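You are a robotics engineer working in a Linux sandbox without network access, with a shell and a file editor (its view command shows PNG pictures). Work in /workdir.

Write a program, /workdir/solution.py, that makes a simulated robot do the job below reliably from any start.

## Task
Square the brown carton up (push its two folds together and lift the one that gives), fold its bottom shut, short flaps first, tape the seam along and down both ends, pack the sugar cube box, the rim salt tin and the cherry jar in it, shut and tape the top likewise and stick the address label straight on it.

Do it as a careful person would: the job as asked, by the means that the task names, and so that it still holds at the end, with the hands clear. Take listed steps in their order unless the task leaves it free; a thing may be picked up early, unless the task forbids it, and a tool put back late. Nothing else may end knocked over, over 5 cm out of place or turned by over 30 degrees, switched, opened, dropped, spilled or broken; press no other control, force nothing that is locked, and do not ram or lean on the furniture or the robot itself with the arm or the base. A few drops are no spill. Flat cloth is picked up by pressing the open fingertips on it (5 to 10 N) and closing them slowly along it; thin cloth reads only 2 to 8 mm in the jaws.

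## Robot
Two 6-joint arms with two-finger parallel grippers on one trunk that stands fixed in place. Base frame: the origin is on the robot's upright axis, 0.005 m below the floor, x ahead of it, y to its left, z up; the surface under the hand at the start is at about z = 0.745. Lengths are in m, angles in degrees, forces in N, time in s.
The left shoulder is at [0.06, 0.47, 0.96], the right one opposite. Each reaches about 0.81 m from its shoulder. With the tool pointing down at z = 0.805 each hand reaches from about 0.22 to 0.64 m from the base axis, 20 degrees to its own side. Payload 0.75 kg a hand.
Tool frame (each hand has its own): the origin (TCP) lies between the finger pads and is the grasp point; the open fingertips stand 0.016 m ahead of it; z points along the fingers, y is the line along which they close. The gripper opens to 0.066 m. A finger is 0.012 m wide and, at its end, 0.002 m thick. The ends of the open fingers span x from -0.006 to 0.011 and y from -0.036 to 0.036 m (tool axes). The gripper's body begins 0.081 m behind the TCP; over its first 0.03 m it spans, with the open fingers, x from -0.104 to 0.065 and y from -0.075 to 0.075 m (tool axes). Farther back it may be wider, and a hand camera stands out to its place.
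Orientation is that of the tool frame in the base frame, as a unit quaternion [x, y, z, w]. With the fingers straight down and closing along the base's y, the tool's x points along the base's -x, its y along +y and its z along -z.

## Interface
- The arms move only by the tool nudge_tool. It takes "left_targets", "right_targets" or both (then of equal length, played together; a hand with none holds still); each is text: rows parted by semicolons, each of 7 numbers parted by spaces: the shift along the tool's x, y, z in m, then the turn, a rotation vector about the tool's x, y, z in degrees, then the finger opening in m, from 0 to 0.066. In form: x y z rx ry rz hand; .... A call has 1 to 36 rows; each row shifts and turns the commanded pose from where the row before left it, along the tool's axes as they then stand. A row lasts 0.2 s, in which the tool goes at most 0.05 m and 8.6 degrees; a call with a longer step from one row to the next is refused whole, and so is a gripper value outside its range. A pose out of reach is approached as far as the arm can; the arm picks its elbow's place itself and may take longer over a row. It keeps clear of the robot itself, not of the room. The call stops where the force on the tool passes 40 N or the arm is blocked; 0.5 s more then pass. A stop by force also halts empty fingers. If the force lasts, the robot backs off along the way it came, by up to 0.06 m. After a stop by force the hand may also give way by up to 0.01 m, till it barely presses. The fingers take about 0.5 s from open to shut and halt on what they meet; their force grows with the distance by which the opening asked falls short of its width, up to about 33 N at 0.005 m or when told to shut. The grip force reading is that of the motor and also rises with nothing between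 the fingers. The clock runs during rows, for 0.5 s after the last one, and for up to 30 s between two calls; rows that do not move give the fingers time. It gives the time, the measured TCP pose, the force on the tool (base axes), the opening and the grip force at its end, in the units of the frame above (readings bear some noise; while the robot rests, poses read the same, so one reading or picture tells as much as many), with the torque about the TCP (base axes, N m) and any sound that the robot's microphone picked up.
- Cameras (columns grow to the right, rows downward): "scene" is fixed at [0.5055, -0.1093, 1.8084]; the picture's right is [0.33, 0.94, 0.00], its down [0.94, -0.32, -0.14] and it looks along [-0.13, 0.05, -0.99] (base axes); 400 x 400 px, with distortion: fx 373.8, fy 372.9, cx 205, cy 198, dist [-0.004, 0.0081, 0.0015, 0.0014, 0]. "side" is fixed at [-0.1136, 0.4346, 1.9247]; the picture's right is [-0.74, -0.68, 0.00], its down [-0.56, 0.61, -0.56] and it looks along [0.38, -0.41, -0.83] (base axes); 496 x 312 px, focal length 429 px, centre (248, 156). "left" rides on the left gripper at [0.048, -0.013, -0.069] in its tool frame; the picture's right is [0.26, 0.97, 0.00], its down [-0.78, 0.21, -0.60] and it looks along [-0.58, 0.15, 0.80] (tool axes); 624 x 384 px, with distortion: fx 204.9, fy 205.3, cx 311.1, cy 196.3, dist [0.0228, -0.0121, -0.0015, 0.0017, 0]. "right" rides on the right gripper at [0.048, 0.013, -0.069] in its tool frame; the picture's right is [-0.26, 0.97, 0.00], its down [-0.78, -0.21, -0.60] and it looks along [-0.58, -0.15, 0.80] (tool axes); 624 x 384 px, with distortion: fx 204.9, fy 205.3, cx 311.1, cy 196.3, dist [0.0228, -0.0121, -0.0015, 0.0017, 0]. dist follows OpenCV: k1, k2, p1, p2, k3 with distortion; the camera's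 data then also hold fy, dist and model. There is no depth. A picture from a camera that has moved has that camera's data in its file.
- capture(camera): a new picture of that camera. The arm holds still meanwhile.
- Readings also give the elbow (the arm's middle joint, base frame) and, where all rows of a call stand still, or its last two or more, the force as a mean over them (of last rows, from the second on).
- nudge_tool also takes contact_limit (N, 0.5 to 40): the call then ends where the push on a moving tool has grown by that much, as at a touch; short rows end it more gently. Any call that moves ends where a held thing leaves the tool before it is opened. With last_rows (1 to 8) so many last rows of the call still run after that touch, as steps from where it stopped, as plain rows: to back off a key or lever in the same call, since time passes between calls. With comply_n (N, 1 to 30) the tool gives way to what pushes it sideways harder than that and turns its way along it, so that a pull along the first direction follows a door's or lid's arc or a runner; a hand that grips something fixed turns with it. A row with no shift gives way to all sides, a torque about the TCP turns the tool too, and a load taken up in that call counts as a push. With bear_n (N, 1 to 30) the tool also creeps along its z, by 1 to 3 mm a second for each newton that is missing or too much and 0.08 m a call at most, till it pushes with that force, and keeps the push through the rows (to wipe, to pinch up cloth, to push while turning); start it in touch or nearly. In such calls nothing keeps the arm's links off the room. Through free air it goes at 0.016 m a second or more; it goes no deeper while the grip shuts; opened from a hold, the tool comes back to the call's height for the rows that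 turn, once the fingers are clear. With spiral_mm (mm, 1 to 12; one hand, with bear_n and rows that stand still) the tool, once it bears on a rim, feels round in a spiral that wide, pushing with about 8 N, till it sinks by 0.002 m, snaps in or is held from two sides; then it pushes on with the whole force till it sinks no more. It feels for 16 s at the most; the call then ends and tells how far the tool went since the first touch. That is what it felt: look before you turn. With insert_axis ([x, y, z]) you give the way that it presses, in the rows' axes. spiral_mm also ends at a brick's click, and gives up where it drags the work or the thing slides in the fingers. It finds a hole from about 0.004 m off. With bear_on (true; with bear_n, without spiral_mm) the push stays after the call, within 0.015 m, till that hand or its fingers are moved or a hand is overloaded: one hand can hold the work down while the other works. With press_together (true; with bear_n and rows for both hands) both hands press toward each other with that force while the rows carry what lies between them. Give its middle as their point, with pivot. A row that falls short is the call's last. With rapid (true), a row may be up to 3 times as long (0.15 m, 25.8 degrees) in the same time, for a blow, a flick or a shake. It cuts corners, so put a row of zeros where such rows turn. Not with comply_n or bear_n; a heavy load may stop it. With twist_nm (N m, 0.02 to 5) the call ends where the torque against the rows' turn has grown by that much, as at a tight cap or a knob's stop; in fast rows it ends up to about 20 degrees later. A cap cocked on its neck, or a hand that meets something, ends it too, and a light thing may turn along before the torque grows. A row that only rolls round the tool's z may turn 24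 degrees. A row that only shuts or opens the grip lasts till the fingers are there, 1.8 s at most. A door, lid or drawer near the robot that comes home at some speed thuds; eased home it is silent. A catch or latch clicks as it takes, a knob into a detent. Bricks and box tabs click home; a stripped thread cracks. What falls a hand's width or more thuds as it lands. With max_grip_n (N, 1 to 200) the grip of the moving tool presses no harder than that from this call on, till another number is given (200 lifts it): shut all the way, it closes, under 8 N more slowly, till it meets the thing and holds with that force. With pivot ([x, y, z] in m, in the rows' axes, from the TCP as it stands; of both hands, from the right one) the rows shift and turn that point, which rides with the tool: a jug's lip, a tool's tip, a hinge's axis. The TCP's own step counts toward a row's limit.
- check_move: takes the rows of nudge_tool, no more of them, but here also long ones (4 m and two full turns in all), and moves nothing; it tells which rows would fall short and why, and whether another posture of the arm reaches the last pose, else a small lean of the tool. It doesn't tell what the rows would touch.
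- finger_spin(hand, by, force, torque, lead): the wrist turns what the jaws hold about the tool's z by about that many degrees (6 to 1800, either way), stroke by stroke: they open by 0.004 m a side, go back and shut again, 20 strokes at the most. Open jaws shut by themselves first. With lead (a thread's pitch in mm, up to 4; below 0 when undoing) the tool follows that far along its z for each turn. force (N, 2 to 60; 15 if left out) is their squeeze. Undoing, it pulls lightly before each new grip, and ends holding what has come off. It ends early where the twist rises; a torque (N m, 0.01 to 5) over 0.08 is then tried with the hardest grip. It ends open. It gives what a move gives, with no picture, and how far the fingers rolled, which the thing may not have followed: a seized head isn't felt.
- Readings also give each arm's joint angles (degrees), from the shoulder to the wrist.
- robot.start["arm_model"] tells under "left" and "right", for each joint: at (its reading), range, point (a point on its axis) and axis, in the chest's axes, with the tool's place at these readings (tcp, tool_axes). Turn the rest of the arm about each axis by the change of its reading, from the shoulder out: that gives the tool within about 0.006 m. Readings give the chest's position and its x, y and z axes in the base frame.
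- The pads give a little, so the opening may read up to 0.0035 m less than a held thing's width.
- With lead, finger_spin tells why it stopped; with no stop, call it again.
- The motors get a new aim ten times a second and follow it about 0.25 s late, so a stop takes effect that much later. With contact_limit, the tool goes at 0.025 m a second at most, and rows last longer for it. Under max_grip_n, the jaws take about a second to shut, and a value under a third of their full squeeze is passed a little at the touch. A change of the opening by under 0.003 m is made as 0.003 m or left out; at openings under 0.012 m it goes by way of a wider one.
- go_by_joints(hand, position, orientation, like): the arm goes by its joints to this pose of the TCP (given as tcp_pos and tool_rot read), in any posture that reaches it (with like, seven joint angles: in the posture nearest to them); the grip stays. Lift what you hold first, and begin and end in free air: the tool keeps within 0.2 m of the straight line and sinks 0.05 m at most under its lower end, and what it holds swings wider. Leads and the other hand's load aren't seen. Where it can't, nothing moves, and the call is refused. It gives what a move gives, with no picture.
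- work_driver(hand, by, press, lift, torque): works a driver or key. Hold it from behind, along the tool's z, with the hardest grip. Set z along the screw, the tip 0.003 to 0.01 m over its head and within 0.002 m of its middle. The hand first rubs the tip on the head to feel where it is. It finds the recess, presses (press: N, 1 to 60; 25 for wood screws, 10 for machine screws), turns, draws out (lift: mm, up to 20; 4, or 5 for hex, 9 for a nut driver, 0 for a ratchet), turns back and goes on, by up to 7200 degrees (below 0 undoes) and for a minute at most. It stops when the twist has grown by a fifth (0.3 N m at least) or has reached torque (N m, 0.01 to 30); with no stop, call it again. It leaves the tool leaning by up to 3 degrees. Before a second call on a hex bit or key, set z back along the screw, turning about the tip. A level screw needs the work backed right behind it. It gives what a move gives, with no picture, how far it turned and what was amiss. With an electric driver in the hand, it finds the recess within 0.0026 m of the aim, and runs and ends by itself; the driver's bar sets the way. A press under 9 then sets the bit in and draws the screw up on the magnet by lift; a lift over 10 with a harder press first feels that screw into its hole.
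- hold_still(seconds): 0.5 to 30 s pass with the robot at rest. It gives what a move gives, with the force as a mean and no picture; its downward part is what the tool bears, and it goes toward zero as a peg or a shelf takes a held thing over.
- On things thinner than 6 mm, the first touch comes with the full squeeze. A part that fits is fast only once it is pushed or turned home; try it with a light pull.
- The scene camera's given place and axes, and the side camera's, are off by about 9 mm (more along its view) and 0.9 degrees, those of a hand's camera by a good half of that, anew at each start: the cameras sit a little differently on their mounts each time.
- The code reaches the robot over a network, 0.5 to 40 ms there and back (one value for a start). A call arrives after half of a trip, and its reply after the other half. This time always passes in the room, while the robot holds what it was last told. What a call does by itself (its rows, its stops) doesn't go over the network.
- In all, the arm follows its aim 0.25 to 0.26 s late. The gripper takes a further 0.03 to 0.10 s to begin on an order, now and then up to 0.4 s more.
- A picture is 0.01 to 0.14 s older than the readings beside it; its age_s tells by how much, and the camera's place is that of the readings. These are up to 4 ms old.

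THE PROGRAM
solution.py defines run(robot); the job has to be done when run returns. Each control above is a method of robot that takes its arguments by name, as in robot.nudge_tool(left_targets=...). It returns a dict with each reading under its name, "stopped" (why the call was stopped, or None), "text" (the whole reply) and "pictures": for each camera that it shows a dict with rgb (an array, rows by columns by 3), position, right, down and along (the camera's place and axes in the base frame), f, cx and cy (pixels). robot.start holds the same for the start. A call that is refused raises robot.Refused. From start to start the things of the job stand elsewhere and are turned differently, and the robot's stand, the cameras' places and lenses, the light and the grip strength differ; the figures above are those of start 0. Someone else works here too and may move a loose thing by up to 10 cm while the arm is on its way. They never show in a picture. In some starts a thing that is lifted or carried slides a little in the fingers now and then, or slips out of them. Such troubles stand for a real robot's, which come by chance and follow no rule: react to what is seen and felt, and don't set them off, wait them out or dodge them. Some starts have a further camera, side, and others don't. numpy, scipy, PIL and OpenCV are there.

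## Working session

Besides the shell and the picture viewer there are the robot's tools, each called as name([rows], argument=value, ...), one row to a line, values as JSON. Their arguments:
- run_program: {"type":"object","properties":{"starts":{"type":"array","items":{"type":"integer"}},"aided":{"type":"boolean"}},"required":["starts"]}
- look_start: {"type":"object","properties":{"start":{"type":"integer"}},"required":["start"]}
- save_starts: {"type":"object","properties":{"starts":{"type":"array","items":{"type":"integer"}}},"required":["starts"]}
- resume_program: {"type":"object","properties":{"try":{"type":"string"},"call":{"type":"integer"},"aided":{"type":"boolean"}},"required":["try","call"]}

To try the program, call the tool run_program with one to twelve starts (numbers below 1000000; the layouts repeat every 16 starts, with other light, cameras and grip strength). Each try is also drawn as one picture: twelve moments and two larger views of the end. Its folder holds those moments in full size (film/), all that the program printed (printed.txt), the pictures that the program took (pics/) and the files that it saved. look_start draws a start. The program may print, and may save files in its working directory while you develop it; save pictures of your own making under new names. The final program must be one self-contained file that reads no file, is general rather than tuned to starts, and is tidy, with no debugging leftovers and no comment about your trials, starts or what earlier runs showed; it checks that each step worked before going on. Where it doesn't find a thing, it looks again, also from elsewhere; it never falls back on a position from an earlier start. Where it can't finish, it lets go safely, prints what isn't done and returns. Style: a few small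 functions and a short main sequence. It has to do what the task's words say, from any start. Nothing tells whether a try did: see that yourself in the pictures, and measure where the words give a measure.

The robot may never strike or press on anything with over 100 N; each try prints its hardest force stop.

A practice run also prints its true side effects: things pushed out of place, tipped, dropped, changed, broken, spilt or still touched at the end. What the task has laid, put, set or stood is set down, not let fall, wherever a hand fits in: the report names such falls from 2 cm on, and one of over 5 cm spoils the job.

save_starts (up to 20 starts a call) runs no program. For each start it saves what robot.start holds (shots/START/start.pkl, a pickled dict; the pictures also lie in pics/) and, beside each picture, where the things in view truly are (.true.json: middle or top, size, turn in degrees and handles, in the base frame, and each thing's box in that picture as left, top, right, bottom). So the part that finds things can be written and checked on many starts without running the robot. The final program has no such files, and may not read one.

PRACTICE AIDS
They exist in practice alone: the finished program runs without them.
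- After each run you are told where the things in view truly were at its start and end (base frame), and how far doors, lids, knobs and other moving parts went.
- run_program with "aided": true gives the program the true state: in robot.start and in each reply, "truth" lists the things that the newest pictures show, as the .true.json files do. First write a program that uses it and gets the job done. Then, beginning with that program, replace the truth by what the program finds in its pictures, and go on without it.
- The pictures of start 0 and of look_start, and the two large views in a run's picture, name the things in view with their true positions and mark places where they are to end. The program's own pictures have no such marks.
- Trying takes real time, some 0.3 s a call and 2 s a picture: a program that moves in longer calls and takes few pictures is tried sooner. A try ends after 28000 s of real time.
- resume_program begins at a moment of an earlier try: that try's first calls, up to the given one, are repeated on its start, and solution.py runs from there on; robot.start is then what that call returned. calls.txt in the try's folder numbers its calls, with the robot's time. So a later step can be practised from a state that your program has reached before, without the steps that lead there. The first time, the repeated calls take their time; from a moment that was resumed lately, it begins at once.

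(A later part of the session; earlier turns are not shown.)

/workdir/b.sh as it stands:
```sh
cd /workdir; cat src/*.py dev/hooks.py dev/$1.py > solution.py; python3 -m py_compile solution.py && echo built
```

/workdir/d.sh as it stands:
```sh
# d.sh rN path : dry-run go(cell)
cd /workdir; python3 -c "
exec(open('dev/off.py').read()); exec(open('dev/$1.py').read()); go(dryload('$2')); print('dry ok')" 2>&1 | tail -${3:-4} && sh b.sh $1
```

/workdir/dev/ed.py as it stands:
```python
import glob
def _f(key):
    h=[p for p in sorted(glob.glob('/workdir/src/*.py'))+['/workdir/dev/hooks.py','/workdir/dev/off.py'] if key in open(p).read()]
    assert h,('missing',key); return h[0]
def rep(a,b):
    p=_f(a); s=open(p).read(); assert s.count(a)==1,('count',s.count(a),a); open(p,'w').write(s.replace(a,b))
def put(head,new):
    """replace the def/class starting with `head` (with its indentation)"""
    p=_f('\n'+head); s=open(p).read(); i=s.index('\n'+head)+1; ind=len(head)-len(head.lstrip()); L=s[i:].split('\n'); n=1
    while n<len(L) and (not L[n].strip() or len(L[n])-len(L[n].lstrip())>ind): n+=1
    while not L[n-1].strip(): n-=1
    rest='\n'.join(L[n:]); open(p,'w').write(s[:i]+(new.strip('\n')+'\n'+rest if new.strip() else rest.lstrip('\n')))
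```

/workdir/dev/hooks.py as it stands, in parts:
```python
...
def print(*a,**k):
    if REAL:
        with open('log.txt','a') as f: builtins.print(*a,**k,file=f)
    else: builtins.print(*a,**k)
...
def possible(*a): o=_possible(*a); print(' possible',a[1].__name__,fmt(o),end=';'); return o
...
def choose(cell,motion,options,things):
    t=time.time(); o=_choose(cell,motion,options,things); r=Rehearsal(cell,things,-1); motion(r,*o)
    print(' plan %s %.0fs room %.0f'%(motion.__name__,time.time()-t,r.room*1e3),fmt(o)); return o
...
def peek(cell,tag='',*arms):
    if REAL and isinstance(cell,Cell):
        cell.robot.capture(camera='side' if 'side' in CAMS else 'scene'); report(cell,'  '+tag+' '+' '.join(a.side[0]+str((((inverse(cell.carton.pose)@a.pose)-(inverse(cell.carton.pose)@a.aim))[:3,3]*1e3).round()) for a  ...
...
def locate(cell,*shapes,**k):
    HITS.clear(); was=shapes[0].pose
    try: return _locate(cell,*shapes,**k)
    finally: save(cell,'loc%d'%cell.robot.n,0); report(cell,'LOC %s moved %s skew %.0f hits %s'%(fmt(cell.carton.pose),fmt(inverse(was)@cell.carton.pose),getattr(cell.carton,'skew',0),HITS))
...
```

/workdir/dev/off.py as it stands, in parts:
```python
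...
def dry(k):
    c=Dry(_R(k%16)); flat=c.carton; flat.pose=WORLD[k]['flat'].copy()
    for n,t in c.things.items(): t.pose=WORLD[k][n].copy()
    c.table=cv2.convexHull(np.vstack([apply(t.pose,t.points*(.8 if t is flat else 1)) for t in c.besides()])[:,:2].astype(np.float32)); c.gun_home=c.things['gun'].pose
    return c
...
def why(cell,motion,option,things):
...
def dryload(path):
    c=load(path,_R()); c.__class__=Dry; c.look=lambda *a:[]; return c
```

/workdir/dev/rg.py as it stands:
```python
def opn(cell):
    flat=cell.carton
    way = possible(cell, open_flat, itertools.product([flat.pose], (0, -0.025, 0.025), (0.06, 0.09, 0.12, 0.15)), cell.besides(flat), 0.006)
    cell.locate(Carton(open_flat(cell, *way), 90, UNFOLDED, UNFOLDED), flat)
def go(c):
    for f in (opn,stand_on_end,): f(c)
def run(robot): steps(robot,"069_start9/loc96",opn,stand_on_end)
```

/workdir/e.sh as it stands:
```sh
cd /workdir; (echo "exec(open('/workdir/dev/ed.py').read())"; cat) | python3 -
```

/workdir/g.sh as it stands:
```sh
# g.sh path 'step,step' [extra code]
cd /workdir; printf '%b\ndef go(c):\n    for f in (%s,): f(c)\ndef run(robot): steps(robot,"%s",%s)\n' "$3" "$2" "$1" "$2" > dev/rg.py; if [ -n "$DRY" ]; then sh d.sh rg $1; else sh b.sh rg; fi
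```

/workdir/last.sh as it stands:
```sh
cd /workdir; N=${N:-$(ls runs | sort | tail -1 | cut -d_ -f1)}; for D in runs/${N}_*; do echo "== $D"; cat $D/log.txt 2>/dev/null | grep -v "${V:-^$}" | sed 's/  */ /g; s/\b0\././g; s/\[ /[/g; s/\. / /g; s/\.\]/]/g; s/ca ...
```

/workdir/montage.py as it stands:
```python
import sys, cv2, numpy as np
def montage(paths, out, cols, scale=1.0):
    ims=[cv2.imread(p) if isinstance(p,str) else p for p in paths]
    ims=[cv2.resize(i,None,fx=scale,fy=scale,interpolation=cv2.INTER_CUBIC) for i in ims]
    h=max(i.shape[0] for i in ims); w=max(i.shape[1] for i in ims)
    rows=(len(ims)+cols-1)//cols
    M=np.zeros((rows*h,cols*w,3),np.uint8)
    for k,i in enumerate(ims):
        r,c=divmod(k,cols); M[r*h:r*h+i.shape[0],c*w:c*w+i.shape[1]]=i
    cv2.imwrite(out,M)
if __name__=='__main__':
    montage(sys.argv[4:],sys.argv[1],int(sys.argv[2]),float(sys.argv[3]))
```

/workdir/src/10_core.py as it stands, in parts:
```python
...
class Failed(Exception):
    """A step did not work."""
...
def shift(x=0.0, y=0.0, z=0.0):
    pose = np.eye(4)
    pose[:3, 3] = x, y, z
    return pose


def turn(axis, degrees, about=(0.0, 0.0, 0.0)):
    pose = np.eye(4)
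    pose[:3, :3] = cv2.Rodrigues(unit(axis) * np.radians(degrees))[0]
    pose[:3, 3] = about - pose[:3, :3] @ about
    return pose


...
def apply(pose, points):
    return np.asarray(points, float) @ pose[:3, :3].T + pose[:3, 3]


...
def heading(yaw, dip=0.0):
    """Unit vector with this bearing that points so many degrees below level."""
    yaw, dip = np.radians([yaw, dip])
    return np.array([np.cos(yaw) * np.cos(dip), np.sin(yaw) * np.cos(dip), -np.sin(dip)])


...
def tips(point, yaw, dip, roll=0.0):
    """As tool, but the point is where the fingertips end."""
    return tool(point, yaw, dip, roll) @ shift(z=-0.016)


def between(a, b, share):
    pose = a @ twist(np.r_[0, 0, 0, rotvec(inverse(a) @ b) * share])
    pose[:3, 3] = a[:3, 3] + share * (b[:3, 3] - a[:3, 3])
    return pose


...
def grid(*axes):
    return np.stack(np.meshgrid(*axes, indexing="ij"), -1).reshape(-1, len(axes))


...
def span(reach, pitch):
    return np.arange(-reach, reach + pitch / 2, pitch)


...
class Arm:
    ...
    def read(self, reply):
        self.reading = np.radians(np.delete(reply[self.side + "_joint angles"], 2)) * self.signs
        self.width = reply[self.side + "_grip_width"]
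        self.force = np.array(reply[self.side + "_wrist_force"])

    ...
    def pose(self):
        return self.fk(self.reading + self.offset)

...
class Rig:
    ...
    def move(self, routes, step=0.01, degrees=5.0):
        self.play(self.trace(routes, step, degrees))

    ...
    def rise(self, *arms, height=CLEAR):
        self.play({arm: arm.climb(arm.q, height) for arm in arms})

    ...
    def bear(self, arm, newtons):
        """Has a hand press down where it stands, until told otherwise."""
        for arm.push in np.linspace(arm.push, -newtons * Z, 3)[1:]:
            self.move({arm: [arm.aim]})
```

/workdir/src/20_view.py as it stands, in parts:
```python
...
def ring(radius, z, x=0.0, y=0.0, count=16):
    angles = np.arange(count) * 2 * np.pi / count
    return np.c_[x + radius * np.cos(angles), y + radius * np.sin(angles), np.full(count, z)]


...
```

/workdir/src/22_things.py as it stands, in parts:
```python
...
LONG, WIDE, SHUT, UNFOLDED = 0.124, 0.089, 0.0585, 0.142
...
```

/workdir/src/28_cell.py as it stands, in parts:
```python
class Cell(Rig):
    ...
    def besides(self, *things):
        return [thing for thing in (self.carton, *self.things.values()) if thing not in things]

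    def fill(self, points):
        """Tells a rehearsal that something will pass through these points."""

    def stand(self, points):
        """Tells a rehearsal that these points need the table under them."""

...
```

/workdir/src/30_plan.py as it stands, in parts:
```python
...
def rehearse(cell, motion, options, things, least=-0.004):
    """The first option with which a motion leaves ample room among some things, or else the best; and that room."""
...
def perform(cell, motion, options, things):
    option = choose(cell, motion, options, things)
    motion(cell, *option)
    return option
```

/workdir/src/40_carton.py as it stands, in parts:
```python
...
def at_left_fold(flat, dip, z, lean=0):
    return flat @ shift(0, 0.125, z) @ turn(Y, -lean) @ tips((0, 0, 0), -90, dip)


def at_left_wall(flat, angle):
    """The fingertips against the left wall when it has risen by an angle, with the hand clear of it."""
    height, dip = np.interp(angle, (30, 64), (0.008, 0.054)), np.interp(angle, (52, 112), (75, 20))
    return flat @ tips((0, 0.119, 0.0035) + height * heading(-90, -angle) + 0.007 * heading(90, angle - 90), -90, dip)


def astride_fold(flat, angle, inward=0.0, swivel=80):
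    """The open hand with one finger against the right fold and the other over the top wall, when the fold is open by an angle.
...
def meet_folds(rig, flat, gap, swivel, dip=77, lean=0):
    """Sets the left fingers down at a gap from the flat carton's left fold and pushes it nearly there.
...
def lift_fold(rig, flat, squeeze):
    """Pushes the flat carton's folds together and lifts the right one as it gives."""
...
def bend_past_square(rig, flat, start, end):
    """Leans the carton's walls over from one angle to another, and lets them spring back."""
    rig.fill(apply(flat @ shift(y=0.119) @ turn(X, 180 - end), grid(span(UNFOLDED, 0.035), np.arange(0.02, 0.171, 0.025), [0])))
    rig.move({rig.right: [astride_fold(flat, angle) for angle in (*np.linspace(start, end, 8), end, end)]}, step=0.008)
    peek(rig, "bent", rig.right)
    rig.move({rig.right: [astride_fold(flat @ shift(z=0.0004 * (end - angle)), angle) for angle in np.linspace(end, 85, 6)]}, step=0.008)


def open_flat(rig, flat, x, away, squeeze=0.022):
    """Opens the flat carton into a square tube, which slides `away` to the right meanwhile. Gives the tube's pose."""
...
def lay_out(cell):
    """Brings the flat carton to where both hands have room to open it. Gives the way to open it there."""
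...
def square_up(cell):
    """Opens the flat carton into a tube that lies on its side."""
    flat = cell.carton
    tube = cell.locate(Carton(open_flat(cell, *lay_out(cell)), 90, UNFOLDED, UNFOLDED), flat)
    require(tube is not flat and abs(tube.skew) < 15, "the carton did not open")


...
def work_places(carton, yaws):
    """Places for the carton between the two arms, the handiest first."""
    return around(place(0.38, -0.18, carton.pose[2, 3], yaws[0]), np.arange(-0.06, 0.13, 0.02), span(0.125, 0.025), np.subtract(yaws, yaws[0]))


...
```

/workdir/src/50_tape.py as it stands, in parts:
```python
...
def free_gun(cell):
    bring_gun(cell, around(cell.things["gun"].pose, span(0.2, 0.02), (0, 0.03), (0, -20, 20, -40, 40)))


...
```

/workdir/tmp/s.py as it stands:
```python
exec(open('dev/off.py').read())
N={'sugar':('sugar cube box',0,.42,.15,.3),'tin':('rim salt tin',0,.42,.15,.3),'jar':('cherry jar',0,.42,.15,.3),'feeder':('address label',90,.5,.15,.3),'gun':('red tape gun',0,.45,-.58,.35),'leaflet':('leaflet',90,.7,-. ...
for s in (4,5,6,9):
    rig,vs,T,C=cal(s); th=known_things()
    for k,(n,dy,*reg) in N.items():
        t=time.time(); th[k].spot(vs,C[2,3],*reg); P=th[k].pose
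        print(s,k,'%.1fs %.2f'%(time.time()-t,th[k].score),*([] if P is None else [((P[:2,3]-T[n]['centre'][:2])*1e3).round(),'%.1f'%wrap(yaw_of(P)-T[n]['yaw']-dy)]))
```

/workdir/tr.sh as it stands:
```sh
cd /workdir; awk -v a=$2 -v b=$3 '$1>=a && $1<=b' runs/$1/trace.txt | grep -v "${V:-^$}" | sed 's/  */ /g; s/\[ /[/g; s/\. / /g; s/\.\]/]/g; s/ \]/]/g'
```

resume_program(try="069_start9", call=96, aided=true)

```text
start 9: the program ran to its end; ended at 173 s after 25 calls; force stops 1, the hardest at 40 N; side effects: gift carton right is still touched; gift carton left is still touched; picture: runs/070_start9/film.png
truly, at the start (base frame, m): brown carton middle [0.25, -0.17, 0.741], turned -92.0 degrees; sugar cube box middle [0.351, 0.035, 0.756], turned -36.0 degrees; brown carton inside top [0.201, -0.169, 0.828], turned -92.0 degrees; rim salt tin middle [0.323, 0.247, 0.756], turned 69.0 degrees; cherry jar middle [0.349, 0.159, 0.769], turned 45.0 degrees; address label middle [0.489, 0.055, 0.814], turned -91.0 degrees; label feeder middle [0.515, 0.055, 0.777], turned -91.0 degrees; brown carton left top flap middle [0.346, -0.138, 0.748], turned to 0.0 degrees (shut 90.0, open 0.0); brown carton left wall middle [0.251, -0.135, 0.748], turned to 2.0 degrees (shut 90.0, open 0.0); brown carton front top flap middle [0.349, -0.173, 0.741], turned to 0.0 degrees (shut 90.0, open 0.0); brown carton left bottom flap middle [0.156, -0.133, 0.748], turned to 0.0 degrees (shut 90.0, open 0.0); brown carton back top flap middle [0.344, -0.343, 0.751], turned to 0.0 degrees (shut 90.0, open 0.0); brown carton back wall middle [0.245, -0.34, 0.751], turned to 178.0 degrees (shut 90.0, open 0.0); brown carton front bottom flap middle [0.151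, -0.168, 0.741], turned to 0.0 degrees (shut 90.0, open 0.0); brown carton back bottom flap middle [0.147, -0.337, 0.751], turned to 0.0 degrees (shut 90.0, open 0.0)
truly, at the end (base frame, m): brown carton middle [0.356, -0.191, 0.744], turned -84.0 degrees; sugar cube box middle [0.351, 0.035, 0.756], turned -36.0 degrees; brown carton inside top [0.306, -0.193, 0.831], turned -84.0 degrees; rim salt tin middle [0.323, 0.247, 0.756], turned 69.0 degrees; cherry jar middle [0.349, 0.159, 0.769], turned 45.0 degrees; address label middle [0.489, 0.055, 0.814], turned -91.0 degrees; brown carton left wall middle [0.351, -0.144, 0.787], turned to 28.4 degrees (shut 90.0, open 0.0); brown carton right top flap middle [0.47, -0.375, 0.79], turned to -0.0 degrees (shut 90.0, open 0.0); brown carton back wall middle [0.37, -0.337, 0.833], turned to 151.6 degrees (shut 90.0, open 0.0); brown carton left top flap middle [0.445, -0.134, 0.787], turned to 0.0 degrees (shut 90.0, open 0.0); brown carton back top flap middle [0.469, -0.327, 0.833], turned to 0.0 degrees (shut 90.0, open 0.0); brown carton left bottom flap middle [0.256, -0.153, 0.787], turned to 0.0 degrees (shut 90.0, open 0.0); brown carton right bottom flap middle [0.281, -0.394, 0.79], turned to -0.0 degrees (shut 90.0, open 0.0); brown carton front top flap middle [0.454, -0.181, 0.744], turned to 0.0 degrees (shut 90.0, open 0.0); brown carton front bottom flap middle [0.257, -0.201, 0.744], turned to 0.0 degrees (shut 90.0, open 0.0); brown carton back bottom flap middle [0.272, -0.347, 0.833], turned to 0.0 degrees (shut 90.0, open 0.0)
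truly, parts that move: brown carton left top flap turns from 90 (shut) to 0 (open) degrees: 0 at the start, 0 to 0 on the way, 0 at the end; brown carton left wall turns from 90 (shut) to 0 (open) degrees: 2 at the start, 2 to 30.2 on the way, 28.4 at the end; brown carton front top flap turns from 90 (shut) to 0 (open) degrees: 0 at the start, 0 to 0 on the way, 0 at the end; brown carton left bottom flap turns from 90 (shut) to 0 (open) degrees: 0 at the start, 0 to 0 on the way, 0 at the end; brown carton back top flap turns from 90 (shut) to 0 (open) degrees: 0 at the start, 0 to 0 on the way, 0 at the end; brown carton back wall turns from 90 (shut) to 0 (open) degrees: 178 at the start, 149.8 to 178 on the way, 151.6 at the end; brown carton front bottom flap turns from 90 (shut) to 0 (open) degrees: 0 at the start, 0 to 0 on the way, 0 at the end; brown carton back bottom flap turns from 90 (shut) to 0 (open) degrees: 0 at the start, 0 to 0 on the way, 0 at the end
```

```bash
cd /workdir && sh last.sh; sh tr.sh 070_start9 115 160 | grep -v "rise\|enter"
```

```text
== runs/070_start9
 possible open_flat [(.359 -.203 5) 0 .12]; touch l -.5 touch r -.5#117 gave .0121 l[13 6 -] r[4 -8 2] err [- 15 1] yaw -.1 th 30 fl 0 0 0 0 | 0 0 0 0
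 #118 nudge_tool stopped in row 4 (left hand): the force on the tool passed its limit at 40 N (the readings are from after the stop); the commanded pose is now the measured one 
FAILED a move was cut short ['opn', 'open_flat', 'move', 'play', 'play']
#121 err [-2 12 4] yaw .9 th 28 fl 0 0 0 0 | 0 0 0 0
SAVED fail @ 121 t 173 real 113
115 lift_fold r[413 -480 763] e[1.9 -11.9 -0.7] f[13 -16 -10] w65.9
116 lift_fold r[410 -446 842] e[4.7 -7.6 1.9] f[2 -8 -7] w65.9
120 open_flat l[356 -61 756] e[0.2 -0.3 1.1] f[-6 10 2] w30.0 r[410 -447 849] e[-0.1 -1 -0.1] f[-5 -2 -2] w65.9
```

```bash
cd /workdir && sh e.sh <<'E'
put("def at_left_wall(", '''def at_left_wall(flat, angle, gap=0.0):
    """The fingertips a third of the way up the left wall when that has risen by an angle, with the hand clear of it."""
    point = (0, 0.119, 0.0035) + 0.054 * heading(-90, -angle) + (0.004 + gap) * heading(90, angle - 90)
    return flat @ tips(point, -90, np.interp(angle, (60, 114), (55, 18)))
''')
put("def bend_past_square(", '''def bend_past_square(rig, flat):
    """Leans the half open carton's walls over as far as they go, so that they spring back to square."""
    left, right = rig.arms
    rig.fill(apply(flat @ shift(y=0.119) @ turn(X, 45), grid(span(UNFOLDED, 0.035), np.arange(0.02, 0.171, 0.025), [0])))
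    rig.move({left: [left.aim @ shift(z=-0.02), at_left_wall(flat, 44, 0.015), at_left_wall(flat, 44)]})
    angles = range(44, 115, 7)
    rig.move({left: [at_left_wall(flat, angle) for angle in angles], right: [astride_fold(flat, angle) for angle in angles]}, step=0.008)
    rig.bear(right, 6)
    peek(rig, "raised", *rig.arms)
    rig.move({left: [left.aim @ shift(z=-0.02), flat @ tips((0, 0.27, 0.2), -90, 40)]}, step=0.02)
    rig.rise(left)
    rig.move({right: [astride_fold(flat, angle) for angle in (120, 126, 132, 137, 137, 137)]}, step=0.008)
    peek(rig, "bent", right)
    right.push = np.zeros(3)
    rig.move({right: [astride_fold(flat @ shift(z=0.0004 * (135 - angle)), angle) for angle in range(135, 84, -10)]}, step=0.008)
''')
put("def open_flat(", '''def open_flat(rig, flat, x, away, squeeze=0.022):
    """Opens the flat carton into a square tube, which slides `away` to the right meanwhile. Gives the tube's pose."""
    left, right = rig.arms
    flat = meet_folds(rig, flat @ shift(x), 0.009, 80)
    end = flat @ shift(y=-away)
    rig.fill(apply(flat @ shift(-x), grid((-UNFOLDED, UNFOLDED), np.linspace(-0.25, 0.05, 7), (0.01, 0.06, 0.11))))
    rig.stand(apply(end @ shift(-x), ring(0.07, 0, count=4)))
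    lift_fold(rig, flat, squeeze)
    rig.move({right: [astride_fold(flat, angle, inward) for angle, inward in ((42, 0.005), (52, 0.002))]}, step=0.006)
    stages = [(between(flat, end, share), share) for share in np.linspace(0.1, 1, 10)]
    rig.move({left: [at_left_fold(pose, 77 - 34 * share, 0.002 + 0.007 * share) for pose, share in stages],
              right: [astride_fold(pose, 52 + 38 * share) for pose, share in stages]}, step=0.008, degrees=3)
    peek(rig, "half", *rig.arms)
    rig.move({right: [astride_fold(end, angle) for angle in (78, 66, 54, 42)]})
    peek(rig, "rest", *rig.arms)
    bend_past_square(rig, end)
    return end @ shift(-x) @ turn(Z, -90)
''')
rep('''a.force.round().astype(int),a.width*1e3) for a in paths]''','''a.force.round().astype(int),a.width*1e3) for a in s.arms if a in paths or np.abs(a.pose-a.aim)[:3,3].max()>.004]''')
E
DRY=1 sh g.sh 069_start9/loc96 'opn,stand_on_end' "$(cat tmp/x.txt)"
```

```text
  File "<string>", line 6, in go
  File "<string>", line 4, in opn
TypeError: Value after * must be an iterable, not NoneType
 possible open_flat None;built
```

resume_program(try="069_start9", call=96, aided=true)

```text
start 9: the program crashed; ended at 137 s after 0 calls; force stops 0; side effects: none; picture: runs/071_start9/film.png
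truly, at the start (base frame, m): brown carton middle [0.25, -0.17, 0.741], turned -92.0 degrees; sugar cube box middle [0.351, 0.035, 0.756], turned -36.0 degrees; brown carton inside top [0.201, -0.169, 0.828], turned -92.0 degrees; rim salt tin middle [0.323, 0.247, 0.756], turned 69.0 degrees; cherry jar middle [0.349, 0.159, 0.769], turned 45.0 degrees; address label middle [0.489, 0.055, 0.814], turned -91.0 degrees; label feeder middle [0.515, 0.055, 0.777], turned -91.0 degrees; brown carton left top flap middle [0.346, -0.138, 0.748], turned to 0.0 degrees (shut 90.0, open 0.0); brown carton left wall middle [0.251, -0.135, 0.748], turned to 2.0 degrees (shut 90.0, open 0.0); brown carton front top flap middle [0.349, -0.173, 0.741], turned to 0.0 degrees (shut 90.0, open 0.0); brown carton left bottom flap middle [0.156, -0.133, 0.748], turned to 0.0 degrees (shut 90.0, open 0.0); brown carton back top flap middle [0.344, -0.343, 0.751], turned to 0.0 degrees (shut 90.0, open 0.0); brown carton back wall middle [0.245, -0.34, 0.751], turned to 178.0 degrees (shut 90.0, open 0.0); brown carton front bottom flap middle [0.151, -0.168, 0.741], turned to 0.0 degrees (shut 90.0, open 0.0); brown carton back bottom flap middle [0.147, -0.337, 0.751], turned to 0.0 degrees (shut 90.0, open 0.0)
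truly, at the end (base frame, m): brown carton middle [0.357, -0.204, 0.741], turned -85.0 degrees; sugar cube box middle [0.351, 0.035, 0.756], turned -36.0 degrees; brown carton inside top [0.308, -0.208, 0.828], turned -85.0 degrees; rim salt tin middle [0.323, 0.247, 0.756], turned 69.0 degrees; cherry jar middle [0.349, 0.159, 0.769], turned 45.0 degrees; address label middle [0.489, 0.055, 0.814], turned -91.0 degrees; brown carton left bottom flap middle [0.26, -0.177, 0.748], turned to 0.0 degrees (shut 90.0, open 0.0); brown carton left wall middle [0.354, -0.169, 0.748], turned to 2.0 degrees (shut 90.0, open 0.0); brown carton back bottom flap middle [0.274, -0.381, 0.751], turned to 0.0 degrees (shut 90.0, open 0.0); brown carton front bottom flap middle [0.259, -0.212, 0.741], turned to 0.0 degrees (shut 90.0, open 0.0); brown carton back wall middle [0.372, -0.373, 0.751], turned to 178.0 degrees (shut 90.0, open 0.0); brown carton left top flap middle [0.449, -0.16, 0.748], turned to 0.0 degrees (shut 90.0, open 0.0); brown carton front top flap middle [0.456, -0.195, 0.741], turned to 0.0 degrees (shut 90.0, open 0.0); label feeder middle [0.515, 0.055, 0.777], turned -91.0 degrees; brown carton back top flap middle [0.471, -0.364, 0.751], turned to 0.0 degrees (shut 90.0, open 0.0); red tape gun middle [0.419, -0.632, 0.768], turned -11.0 degrees
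truly, parts that move: brown carton left top flap turns from 90 (shut) to 0 (open) degrees: 0 at the start, 0 to 0 on the way, 0 at the end; brown carton left wall turns from 90 (shut) to 0 (open) degrees: 2 at the start, 2 to 2 on the way, 2 at the end; brown carton front top flap turns from 90 (shut) to 0 (open) degrees: 0 at the start, 0 to 0 on the way, 0 at the end; brown carton left bottom flap turns from 90 (shut) to 0 (open) degrees: 0 at the start, 0 to 0 on the way, 0 at the end; brown carton back top flap turns from 90 (shut) to 0 (open) degrees: 0 at the start, 0 to 0 on the way, 0 at the end; brown carton back wall turns from 90 (shut) to 0 (open) degrees: 178 at the start, 178 to 178 on the way, 178 at the end; brown carton front bottom flap turns from 90 (shut) to 0 (open) degrees: 0 at the start, 0 to 0 on the way, 0 at the end; brown carton back bottom flap turns from 90 (shut) to 0 (open) degrees: 0 at the start, 0 to 0 on the way, 0 at the end
Traceback (most recent call last):
  File "solution.py", line 1574, in run
    def run(robot): steps(robot,"069_start9/loc96",opn,stand_on_end)
                    ~~~~~^^^^^^^^^^^^^^^^^^^^^^^^^^^^^^^^^^^^^^^^^^^
  File "solution.py", line 1562, in steps
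    for f in todo: f(cell); save(cell,'%s%d'%(f.__name__.strip('<>'),cell.robot.n))
                   ~^^^^^^
  File "solution.py", line 1571, in opn
    cell.locate(Carton(open_flat(cell, *way), 90, UNFOLDED, UNFOLDED), flat)
                       ~~~~~~~~~^^^^^^^^^^^^
TypeError: Value after * must be an iterable, not NoneType
```

```bash
cd /workdir && sh last.sh; sh tr.sh 071_start9 115 160 | grep -v "rise\|enter"
```

```text
== runs/071_start9
 possible open_flat None;awk: fatal: cannot open file `runs/071_start9/trace.txt' for reading: No such file or directory
```

```bash
cd /workdir && python3 -c "
exec(open('dev/off.py').read())
c=dryload('069_start9/loc96')
for a in (.09,.12,.15): print(why(c,open_flat,(c.carton.pose,0,a),c.besides(c.carton)))
try: open_flat(c,c.carton.pose,0,.12)
except Failed: traceback.print_exc()
" 2>&1 | grep -v '\^' | cut -c1-200
```

```text
Traceback (most recent call last):
  File "<string>", line 5, in <module>
    try: open_flat(c,c.carton.pose,0,.12)
  File "/workdir/src/40_carton.py", line 97, in open_flat
    bend_past_square(rig, end)
  File "/workdir/src/40_carton.py", line 69, in bend_past_square
    rig.move({left: [left.aim @ shift(z=-0.02), at_left_wall(flat, 44, 0.015), at_left_wall(flat, 44)]})
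  File "/workdir/src/10_core.py", line 350, in move
    self.play(self.trace(routes, step, degrees))
  File "/workdir/src/10_core.py", line 346, in trace
    raise Failed("the %s arm does not reach" % arm.side)
Failed: the left arm does not reach
the left arm does not reach=-1000
the left arm does not reach=-1000 joint=5
the left arm does not reach=-1000
```

```bash
cd /workdir && sh e.sh <<'E'
rep("-90, np.interp(angle, (60, 114), (55, 18)))","-90, np.interp(angle, (90, 114), (24, 18)))")
E
cat par.sh; cat > tmp/p1.py <<'E'
exec(open('/workdir/dev/off.py').read())
for k in map(int,sys.argv[1:]):
    print('\n%d:'%k,end=' '); c=dry(k)
    try:
        try: free_gun(c)
        except Failed as e: print('FAIL',e)
        square_up(c)
    except Failed as e: print('FAIL',e)
E
sh par.sh tmp/p1.py 2>&1 | sed 's/free_the_gun[^;]*;//; s/\b0\././g; s/possible open_flat None;//' | cut -c1-260
```

```text
cd /workdir; python3 $1 0 1 2 3 4 5 6 7 > tmp/o1.txt 2>&1 & python3 $1 8 9 10 11 12 13 14 15 > tmp/o2.txt 2>&1; wait; cat tmp/o1.txt tmp/o2.txt

0:   open_flat 5s [(.340 -.205 5) 0 .09] jar/r15=0 jar/r14=1 base/box=1 gun/r9=7; NO slide_flat [carton(.407 -.194 -2) (.340 -.205 5) .009 0 77 0] the left arm does not reach=-1000
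FAIL there is no room to slide flat

1:   possible open_flat [(.339 -.181 3) .025 .09];
2:   possible open_flat [(.353 -.160 1) 0 .06];
3:   open_flat 1s [(.380 -.155 -5) 0 .09] ; slide_flat 1s [(.374 -.162 22) (.380 -.155 -5) .009 0 77 -.035] gun/r14=6 box/r9=9;  possible open_flat [(.380 -.155 -5) 0 .09];
4:   open_flat 5s [(.360 -.155 5) 0 .12] jar/r15=12; slide_flat 0s [(.401 -.137 2) (.360 -.155 5) .009 15 98 -.035] ;  possible open_flat [(.360 -.155 5) 0 .12];
5:   open_flat 0s [(.400 -.155 5) 0 .09] ; slide_flat 0s [(.485 -.222 1) (.400 -.155 5) .06 28 77 0] ;  possible open_flat [(.400 -.155 5) 0 .09];
6:   open_flat 5s [(.380 -.155 -5) 0 .12] joint=3 leaflet/box=4; slide_flat 1s [(.332 -.089 -9) (.380 -.155 -5) .009 0 98 0] gun/r14=2 jar/r14=9 jar/r9=10 jar/r5=10;  possible open_flat None;open_flat 5s [(.380 -.155 -5) 0 .12] joint=3 leaflet/box=4; slide_fla

7:   possible open_flat [(.382 -.078 -5) -.025 .15];
8:   open_flat 6s [(.360 -.205 15) 0 .09] base/box=0 tin/r15=3 table=7 box/r15=12; slide_flat 0s [(.444 -.218 14) (.360 -.205 15) .035 0 77 -.035] ;  possible open_flat None;open_flat 6s [(.360 -.205 15) 0 .09] base/box=0 tin/r15=3 table=7 box/r15=12; slide_fl

9:   open_flat 5s [(.360 -.180 15) 0 .12] base/box=8; slide_flat 1s [(.250 -.170 -2) (.360 -.180 15) .009 0 98 .035] box/r9=7 joint=13;  possible open_flat [(.360 -.180 15) 0 .12];
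10:   open_flat 5s [(.360 -.155 15) 0 .12] gun/r14=7 base/box=8 feeder/r15=9; slide_flat 1s [(.295 -.142 17) (.360 -.155 15) .009 0 77 .035] feeder/r14=8 tin/r9=12;  possible open_flat [(.360 -.155 15) 0 .12];
11:   open_flat 6s [(.360 -.180 15) 0 .12] base/box=8; slide_flat 0s [(.422 -.202 -26) (.360 -.180 15) .035 28 77 0] box/r14=10 gun/r14=12 box/r15=12;  possible open_flat [(.360 -.180 15) .025 .12];
12:   open_flat 6s [(.360 -.205 5) 0 .09] feeder/box=13; slide_flat 0s [(.382 -.264 -12) (.360 -.205 5) .009 28 77 -.035] ;  possible open_flat [(.360 -.205 5) 0 .09];
13:   open_flat 5s [(.360 -.155 15) 0 .12] base/box=8 tin/r9=12; slide_flat 1s [(.393 -.155 -4) (.360 -.155 15) .009 15 98 -.035] tin/r5=1 tin/r2=4 tin/r9=5;  possible open_flat [(.360 -.155 15) 0 .12];
14:   open_flat 5s [(.340 -.130 5) 0 .12] base/box=2 gun/r9=10 tin/r15=10 gun/r5=12; slide_flat 0s [(.339 -.093 -1) (.340 -.130 5) .009 0 77 -.035] gun/r14=12;  possible open_flat None;open_flat 6s [(.340 -.130 5) 0 .12] base/box=2 gun/r9=10 tin/r15=10 gun/r5=

15:   open_flat 1s [(.360 -.130 5) 0 .12] ; slide_flat 1s [(.300 -.109 -7) (.360 -.130 5) .009 0 77 0] gun/r14=-2 gun/r9=0 base/r15=8 jar/r15=12;  possible open_flat [(.360 -.130 5) 0 .12];
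```

```bash
cd /workdir && sh e.sh <<'E'
put("def at_left_wall(", '''def at_left_wall(flat, angle, height, gap=0.0):
    """The fingertips some way up the left wall when that has risen by an angle, with the hand clear of it."""
    point = (0, 0.119, 0.0035) + height * heading(-90, -angle) + (0.004 + gap) * heading(90, angle - 90)
    return flat @ tips(point, -90, np.interp(angle, (24, 44, 86, 116), (56, 50, 48, 36)))
''')
put("def bend_past_square(", '''def raise_walls(rig, flat, height, angles, away=0.0):
    """Lets the walls spring back from the first angle to the second, moves the left fingers up, and raises the walls to the third."""
    left, right = rig.arms
    rig.move({right: [astride_fold(flat, angle, 0, 0) for angle in np.linspace(*angles[:2], 5)]})
    peek(rig, "rest", *rig.arms)
    rig.move({left: [left.aim @ shift(z=-0.025), *(at_left_wall(flat, angles[1], height, gap) for gap in (0.018, -0.002))]})
    stages = [(flat @ shift(y=y), angle) for y, angle in np.linspace((0, angles[1]), (-away, angles[2]), 10)]
    rig.move({left: [at_left_wall(*stage, height, -0.002) for stage in stages],
              right: [astride_fold(*stage, 0, 0) for stage in stages]}, step=0.008)
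    peek(rig, "raised", *rig.arms)


def bend_past_square(rig, flat):
    """Leans the walls over as far as they go, so that they spring back to square."""
    left, right = rig.arms
    rig.fill(apply(flat @ shift(y=0.119) @ turn(X, 45), grid(span(UNFOLDED, 0.035), np.arange(0.02, 0.171, 0.025), [0])))
    rig.bear(right, 6)
    rig.move({left: [left.aim @ shift(z=-0.02), flat @ tips((0, 0.27, 0.2), -90, 40)]}, step=0.02)
    peek(rig, "alone", right)
    rig.move({right: [astride_fold(flat, angle) for angle in (120, 126, 132, 137, 137, 137)]}, step=0.008)
    peek(rig, "bent", right)
    right.push = np.zeros(3)
    rig.move({right: [astride_fold(flat @ shift(z=0.0004 * (135 - angle)), angle) for angle in range(135, 84, -10)]}, step=0.008)
''')
rep('''    rig.move({right: [astride_fold(flat, angle, inward) for angle, inward in ((42, 0.005), (52, 0.002))]}, step=0.006)
    stages = [(between(flat, end, share), share) for share in np.linspace(0.1, 1, 10)]
    rig.move({left: [at_left_fold(pose, 77 - 34 * share, 0.002 + 0.007 * share) for pose, share in stages],
              right: [astride_fold(pose, 52 + 38 * share) for pose, share in stages]}, step=0.008, degrees=3)
    peek(rig, "half", *rig.arms)
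    rig.move({right: [astride_fold(end, angle) for angle in (78, 66, 54, 42)]})
    peek(rig, "rest", *rig.arms)
''','''    rig.move({right: [astride_fold(flat, *stage) for stage in ((42, 0.005), (50, 0.003), (58, 0.002))]}, step=0.006)
    raise_walls(rig, flat, 0.045, (58, 24, 86))
    raise_walls(rig, flat, 0.078, (86, 44, 116), away)
''')
rep("aways = cell.carton, (0.06, 0.09, 0.12, 0.15)","aways = cell.carton, (0.03, 0.06, 0.09, 0.12)")
E
sh par.sh tmp/p1.py 2>&1 | sed 's/free_the_gun[^;]*;//; s/\b0\././g; s/possible open_flat None;//' | cut -c1-220
```

```text
0:   open_flat 4s [(.340 -.205 5) 0 .09] jar/r14=1 base/box=1 gun/r9=7 jar/r15=9; NO slide_flat [carton(.407 -.194 -2) (.340 -.205 5) .009 0 77 0] the left arm does not reach=-1000
FAIL there is no room to slide flat

1:   open_flat 0s [(.380 -.205 5) 0 .06] ; slide_flat 0s [(.339 -.181 3) (.380 -.205 5) .009 0 77 -.035] ;  possible open_flat [(.380 -.205 5) 0 .06];
2:   possible open_flat [(.353 -.160 1) 0 .03];
3:   possible open_flat [(.374 -.162 22) 0 .12];
4:   open_flat 0s [(.360 -.155 5) 0 .06] ; slide_flat 0s [(.401 -.137 2) (.360 -.155 5) .009 15 98 -.035] ;  possible open_flat [(.360 -.155 5) 0 .06];
5:   open_flat 0s [(.400 -.180 5) 0 .06] ; slide_flat 0s [(.485 -.222 1) (.400 -.180 5) .06 28 77 0] ;  possible open_flat [(.400 -.180 5) 0 .06];
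6:   open_flat 4s [(.380 -.155 -5) 0 .06] leaflet/box=4 jar/r15=11; slide_flat 1s [(.332 -.089 -9) (.380 -.155 -5) .009 0 98 0] gun/r14=2 jar/r14=9 jar/r9=10 jar/r5=10;  possible open_flat None;open_flat 4s [(.380 -.155 

7:   possible open_flat [(.382 -.078 -5) -.025 .03];
8:   open_flat 1s [(.400 -.205 15) 0 .06] ; slide_flat 0s [(.444 -.218 14) (.400 -.205 15) .035 0 77 -.035] ;  possible open_flat [(.400 -.205 15) 0 .06];
9:   open_flat 0s [(.380 -.205 5) 0 .06] ; NO slide_flat [carton(.250 -.170 -2) (.380 -.205 5) .009 0 77 0] base/r15=-15 joint=13
FAIL there is no room to slide flat

10:   open_flat 3s [(.360 -.180 5) 0 .06] feeder/r15=11 gun/r9=13; slide_flat 1s [(.295 -.142 17) (.360 -.180 5) .009 0 98 0] base/r15=-1 gun/r14=2;  possible open_flat [(.360 -.180 5) 0 .03];
11:   open_flat 4s [(.380 -.180 -5) 0 .06] box/r9=13; slide_flat 0s [(.422 -.202 -26) (.380 -.180 -5) .009 28 77 -.035] box/r14=7 base/r15=8 box/r15=12;  possible open_flat [(.380 -.180 -5) 0 .03];
12:   open_flat 5s [(.360 -.205 5) 0 .09] feeder/box=13; slide_flat 0s [(.382 -.264 -12) (.360 -.205 5) .009 28 77 -.035] ;  possible open_flat [(.360 -.205 5) 0 .12];
13:   open_flat 4s [(.360 -.180 -5) 0 .06] base/box=11 tin/r9=13; slide_flat 1s [(.393 -.155 -4) (.360 -.180 -5) .009 15 98 -.035] tin/r5=1 tin/r2=4 tin/r9=5;  possible open_flat [(.360 -.180 -5) 0 .03];
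14:   open_flat 4s [(.360 -.130 -5) 0 .06] gun/r9=3 gun/r5=11 base/box=11 tin/r9=11; slide_flat 0s [(.339 -.093 -1) (.360 -.130 -5) .009 0 98 -.035] ;  possible open_flat [(.360 -.130 -5) -.025 .06];
15:   open_flat 4s [(.380 -.080 -5) 0 .09] tin/r9=13; slide_flat 0s [(.300 -.109 -7) (.380 -.080 -5) .009 0 77 0] gun/r14=5 gun/r9=5 base/r15=8 jar/r15=11;  possible open_flat [(.380 -.080 -5) 0 .09];
```

```bash
cd /workdir && sh e.sh <<'E'
put("def lay_out(", '''def lay_out(cell):
    """Brings the flat carton to where both hands have room to open it. Gives the way to open it there."""
    flat, things, aways = cell.carton, cell.besides(cell.carton), (0.03, 0.06, 0.09, 0.12)

    def holds(end):
        return itertools.product([flat], [end], (0.009, 0.035, 0.06, 0.09), (0, 15, 28), (77, 98), (0, -0.035, 0.035))

    def open_the_carton(rig, end, away):
        open_flat(rig, end, 0, away)
        rehearse(cell, slide_flat, holds(end), things)

    for least in (0.006, 0.001, -0.003, -0.006):
        cell.locate(flat)
        way = possible(cell, open_flat, itertools.product([flat.pose], (0, -0.025, 0.025), aways), things, least)
        if way:
            return way
        end, _ = choose(cell, open_the_carton, itertools.product(work_places(flat, (5, 15, -5)), aways[1:3]), things)
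        perform(cell, slide_flat, holds(end), things)
        flat.pose = end
    raise Failed("the flat carton does not slide")
''')
E
sed -i 's/(0.06, 0.09, 0.12, 0.15)/(0.03, 0.06, 0.09)/' tmp/x.txt
DRY=1 sh g.sh 069_start9/loc96 'opn,stand_on_end' "$(cat tmp/x.txt)"; python3 tmp/p1.py 0 9 | cut -c1-300
```

```text
 possible open_flat [(0.359 -0.203 5) 0 0.06];roll_over 0s [(0.363 -0.254 -85) (0.400 -0.180 -72) -0.012 0.05 [0 180] 0.02] ; dry ok
built

0: free_the_gun 0s [(0.421 -0.587 8) 0] ;  possible open_flat None;NO open_the_carton [(0.380 -0.180 5) 0.06] there is no room to slide flat=-1000 jar/r9=-24 jar/r5=-20 jar/r2=3 gun/r14=4 box/box=5 jar/box=8
FAIL there is no room to open the carton

9: free_the_gun 1s [(0.418 -0.632 -10) 0] base/r15=9;  possible open_flat None;open_the_carton 4s [(0.360 -0.205 5) 0.06] ; slide_flat 1s [(0.250 -0.170 -2) (0.360 -0.205 5) 0.009 0 77 0.035] joint=5;  possible open_flat [(0.360 -0.205 5) 0 0.06];
```

resume_program(try="069_start9", call=96, aided=true)

```text
start 9: the program crashed; ended at 223 s after 48 calls; force stops 0; side effects: none; picture: runs/072_start9/film.png
truly, at the start (base frame, m): brown carton middle [0.25, -0.17, 0.741], turned -92.0 degrees; sugar cube box middle [0.351, 0.035, 0.756], turned -36.0 degrees; brown carton inside top [0.201, -0.169, 0.828], turned -92.0 degrees; rim salt tin middle [0.323, 0.247, 0.756], turned 69.0 degrees; cherry jar middle [0.349, 0.159, 0.769], turned 45.0 degrees; address label middle [0.489, 0.055, 0.814], turned -91.0 degrees; label feeder middle [0.515, 0.055, 0.777], turned -91.0 degrees; brown carton left top flap middle [0.346, -0.138, 0.748], turned to 0.0 degrees (shut 90.0, open 0.0); brown carton left wall middle [0.251, -0.135,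 0.748], turned to 2.0 degrees (shut 90.0, open 0.0); brown carton front top flap middle [0.349, -0.173, 0.741], turned to 0.0 degrees (shut 90.0, open 0.0); brown carton left bottom flap middle [0.156, -0.133, 0.748], turned to 0.0 degrees (shut 90.0, open 0.0); brown carton back top flap middle [0.344, -0.343, 0.751], turned to 0.0 degrees (shut 90.0, open 0.0); brown carton back wall middle [0.245, -0.34, 0.751], turned to 178.0 degrees (shut 90.0, open 0.0); brown carton front bottom flap middle [0.151, -0.168, 0.741], turned to 0.0 degrees (shut 90.0, open 0.0); brown carton back bottom flap middle [0.147, -0.337, 0.751], turned to 0.0 degrees (shut 90.0, open 0.0)
truly, at the end (base frame, m): brown carton middle [0.352, -0.189, 0.741], turned -85.0 degrees; sugar cube box middle [0.351, 0.035, 0.756], turned -36.0 degrees; brown carton inside top [0.302, -0.193, 0.828], turned -85.0 degrees; rim salt tin middle [0.323, 0.247, 0.756], turned 69.0 degrees; cherry jar middle [0.349, 0.159, 0.769], turned 45.0 degrees; address label middle [0.489, 0.055, 0.814], turned -91.0 degrees; brown carton back bottom flap middle [0.268, -0.362, 0.783], turned to 0.0 degrees (shut 90.0, open 0.0); brown carton left bottom flap middle [0.254, -0.16, 0.764], turned to 0.0 degrees (shut 90.0, open 0.0); brown carton left wall middle [0.349, -0.151, 0.764], turned to 13.2 degrees (shut 90.0, open 0.0); brown carton back wall middle [0.366, -0.354, 0.783], turned to 166.8 degrees (shut 90.0, open 0.0); brown carton right bottom flap middle [0.275, -0.4, 0.76], turned to 0.0 degrees (shut 90.0, open 0.0); brown carton left top flap middle [0.443, -0.143, 0.764], turned to 0.0 degrees (shut 90.0, open 0.0); brown carton front bottom flap middle [0.253, -0.197, 0.741], turned to 0.0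 degrees (shut 90.0, open 0.0); brown carton right wall middle [0.369, -0.392, 0.76], turned to 13.2 degrees (shut 90.0, open 0.0); brown carton back top flap middle [0.464, -0.345, 0.783], turned to 0.0 degrees (shut 90.0, open 0.0); brown carton front top flap middle [0.45, -0.18, 0.741], turned to 0.0 degrees (shut 90.0, open 0.0)
truly, parts that move: brown carton left top flap turns from 90 (shut) to 0 (open) degrees: 0 at the start, 0 to 0 on the way, 0 at the end; brown carton left wall turns from 90 (shut) to 0 (open) degrees: 2 at the start, 2 to 55.2 on the way, 13.2 at the end; brown carton front top flap turns from 90 (shut) to 0 (open) degrees: 0 at the start, 0 to 0 on the way, 0 at the end; brown carton left bottom flap turns from 90 (shut) to 0 (open) degrees: 0 at the start, 0 to 0 on the way, 0 at the end; brown carton back top flap turns from 90 (shut) to 0 (open) degrees: 0 at the start, 0 to 0 on the way, 0 at the end; brown carton back wall turns from 90 (shut) to 0 (open) degrees: 178 at the start, 124.8 to 178 on the way, 166.8 at the end; brown carton front bottom flap turns from 90 (shut) to 0 (open) degrees: 0 at the start, 0 to 0 on the way, 0 at the end; brown carton back bottom flap turns from 90 (shut) to 0 (open) degrees: 0 at the start, 0 to 0 on the way, 0 at the end
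Traceback (most recent call last):
  File "solution.py", line 1585, in run
    def run(robot): steps(robot,"069_start9/loc96",opn,stand_on_end)
                    ~~~~~^^^^^^^^^^^^^^^^^^^^^^^^^^^^^^^^^^^^^^^^^^^
  File "solution.py", line 1573, in steps
    for f in todo: f(cell); save(cell,'%s%d'%(f.__name__.strip('<>'),cell.robot.n))
                   ~^^^^^^
  File "solution.py", line 1442, in stand_on_end
    tumble(cell, -1, 0.012, 0.05, (0, 180))
    ~~~~~~^^^^^^^^^^^^^^^^^^^^^^^^^^^^^^^^^
  File "solution.py", line 1092, in tumble
    _, goal, *_ = perform(cell, roll_over, options, cell.besides(carton))
                  ~~~~~~~^^^^^^^^^^^^^^^^^^^^^^^^^^^^^^^^^^^^^^^^^^^^^^^^
  File "solution.py", line 910, in perform
    option = choose(cell, motion, options, things)
  File "solution.py", line 1490, in choose
    t=time.time(); o=_choose(cell,motion,options,things); r=Rehearsal(cell,things,-1); motion(r,*o)
                     ~~~~~~~^^^^^^^^^^^^^^^^^^^^^^^^^^^^
  File "solution.py", line 906, in choose
    return rehearse(cell, motion, options, things)[0]
           ~~~~~~~~^^^^^^^^^^^^^^^^^^^^^^^^^^^^^^^
  File "solution.py", line 885, in rehearse
    for option in options:
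                  ^^^^^^^
  File "solution.py", line 1090, in <genexpr>
    options = ((carton, Carton(pose, carton.roll + 90 * way, *carton.ends), way * y, z, pair, high)
                                     ^^^^^^^^^^^
AttributeError: 'Thing' object has no attribute 'roll'
```

```bash
cd /workdir && sh last.sh; sh tr.sh 072_start9 115 160 | grep -v "rise\|enter"
```

```text
== runs/072_start9
 possible open_flat [(.359 -.203 5) 0 .06]; touch l -.2 touch r -.6#117 gave .0130 l[12 6 -1] r[4 -8 2] err [- 15 1] yaw -.1 th 30 fl 0 0 0 0 | 0 ? 0 0
#120 rest l[12 6 -1] r[-2 -1 -4] err [-3 15 1] yaw -1.1 th 15 fl 0 0 0 0 | 0 ? 0 0
#123 raised l[-2 - -3] r[3 -1 -2] err [-5 14 1] yaw -.1 th 13 fl 0 ? 0 0 | 0 0 0 0
#125 rest l[-2 - -3] r[ -2 -3] err [-5 14 1] yaw -.1 th 13 fl 0 0 ? 0 | 0 0 0 0
#128 raised l[-1 - -1] r[2 -1 -2] err [-5 14 1] yaw -.1 th 13 fl 0 ? 0 0 | 0 0 0 0
#132 alone r[2 -1 -6] err [-5 14 1] yaw -.1 th 13 fl ? 0 0 0 | 0 0 0 0
#134 bent r[- -2 -7] err [-5 14 1] yaw -.1 th 13 fl 0 ? 0 0 | 0 0 0 0
#144 LOC (.353 -.190 4) moved (-.065 -.005 88) skew 0 hits [51, 90] err [-1 1 1] yaw 1.4 th 13 fl 0 0 0 0 | 0 ? 0 0
SAVED opn144 @ 144 t 223 real 93
115 lift_fold l[355 -59 755] e[8.8 5.5 -0.7] f[-3 14 14] w30.0 r[413 -479 763] e[2.1 -11.1 -0.6] f[12 -15 -9] w65.9
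116 lift_fold l[358 -58 755] e[11.6 7 -0.7] f[-2 13 12] w30.0 r[410 -446 842] e[4.8 -7.3 1.9] f[1 -8 -8] w65.9
118 open_flat l[358 -58 755] e[11.6 7 -0.7] f[-1 12 12] w30.0 r[377 -378 898] e[2.8 -4 0.4] f[2 -4 -10] w65.9
119 raise_walls l[358 -58 755] e[11.6 7 -0.7] f[-2 13 12] w30.0 r[378 -440 820] e[-2.1 -1.6 -3.7] f[1 0 6] w65.9
121 raise_walls l[349 -108 776] e[-0.9 -1.8 1.1] f[-10 18 6] w30.0 r[378 -440 820] e[-2.3 -1.5 -4.2] f[0 0 6] w65.9
122 raise_walls l[344 -66 796] e[-2.2 -0.4 -2.9] f[12 -16 -8] w30.0 r[370 -300 922] e[2.8 -0.9 -2.4] f[-11 -5 -2] w65.9
124 raise_walls r[377 -408 870] e[0.2 -1.5 -3.3] f[0 0 7] w65.9
126 raise_walls l[351 -120 811] e[-0.4 -0.3 0.8] f[-13 19 4] w30.0
127 raise_walls l[348 -86 819] e[-0.7 -0.2 -1.1] f[2 -3 4] w30.0 r[368 -280 906] e[2.3 -1 -1.7] f[-9 -6 0] w65.9
129 bear r[368 -279 904] e[2.5 -0.4 -4] f[-9 -4 1] w65.9
130 bear r[368 -279 903] e[2.7 -0.4 -4.6] f[-7 -2 2] w65.9
131 bend_past_sq l[336 29 947] e[-1.6 1.3 -1.8] f[10 -12 -5] w30.0 r[368 -279 902] e[2.2 -0.6 -5.9] f[-10 -4 0] w65.9
133 bend_past_sq r[362 -239 864] e[-0.1 -2.4 -6.7] f[-9 -7 4] w65.9
135 bend_past_sq r[374 -363 942] e[0.8 -1.2 -2.7] f[12 4 -3] w65.9
138 swing l[289 -80 1158] e[-2.3 1 -2.2] f[-11 26 -18] w65.9
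139 swing r[251 -334 1161] e[-0.5 -0.5 0.9] f[4 0 -5] w65.9
```

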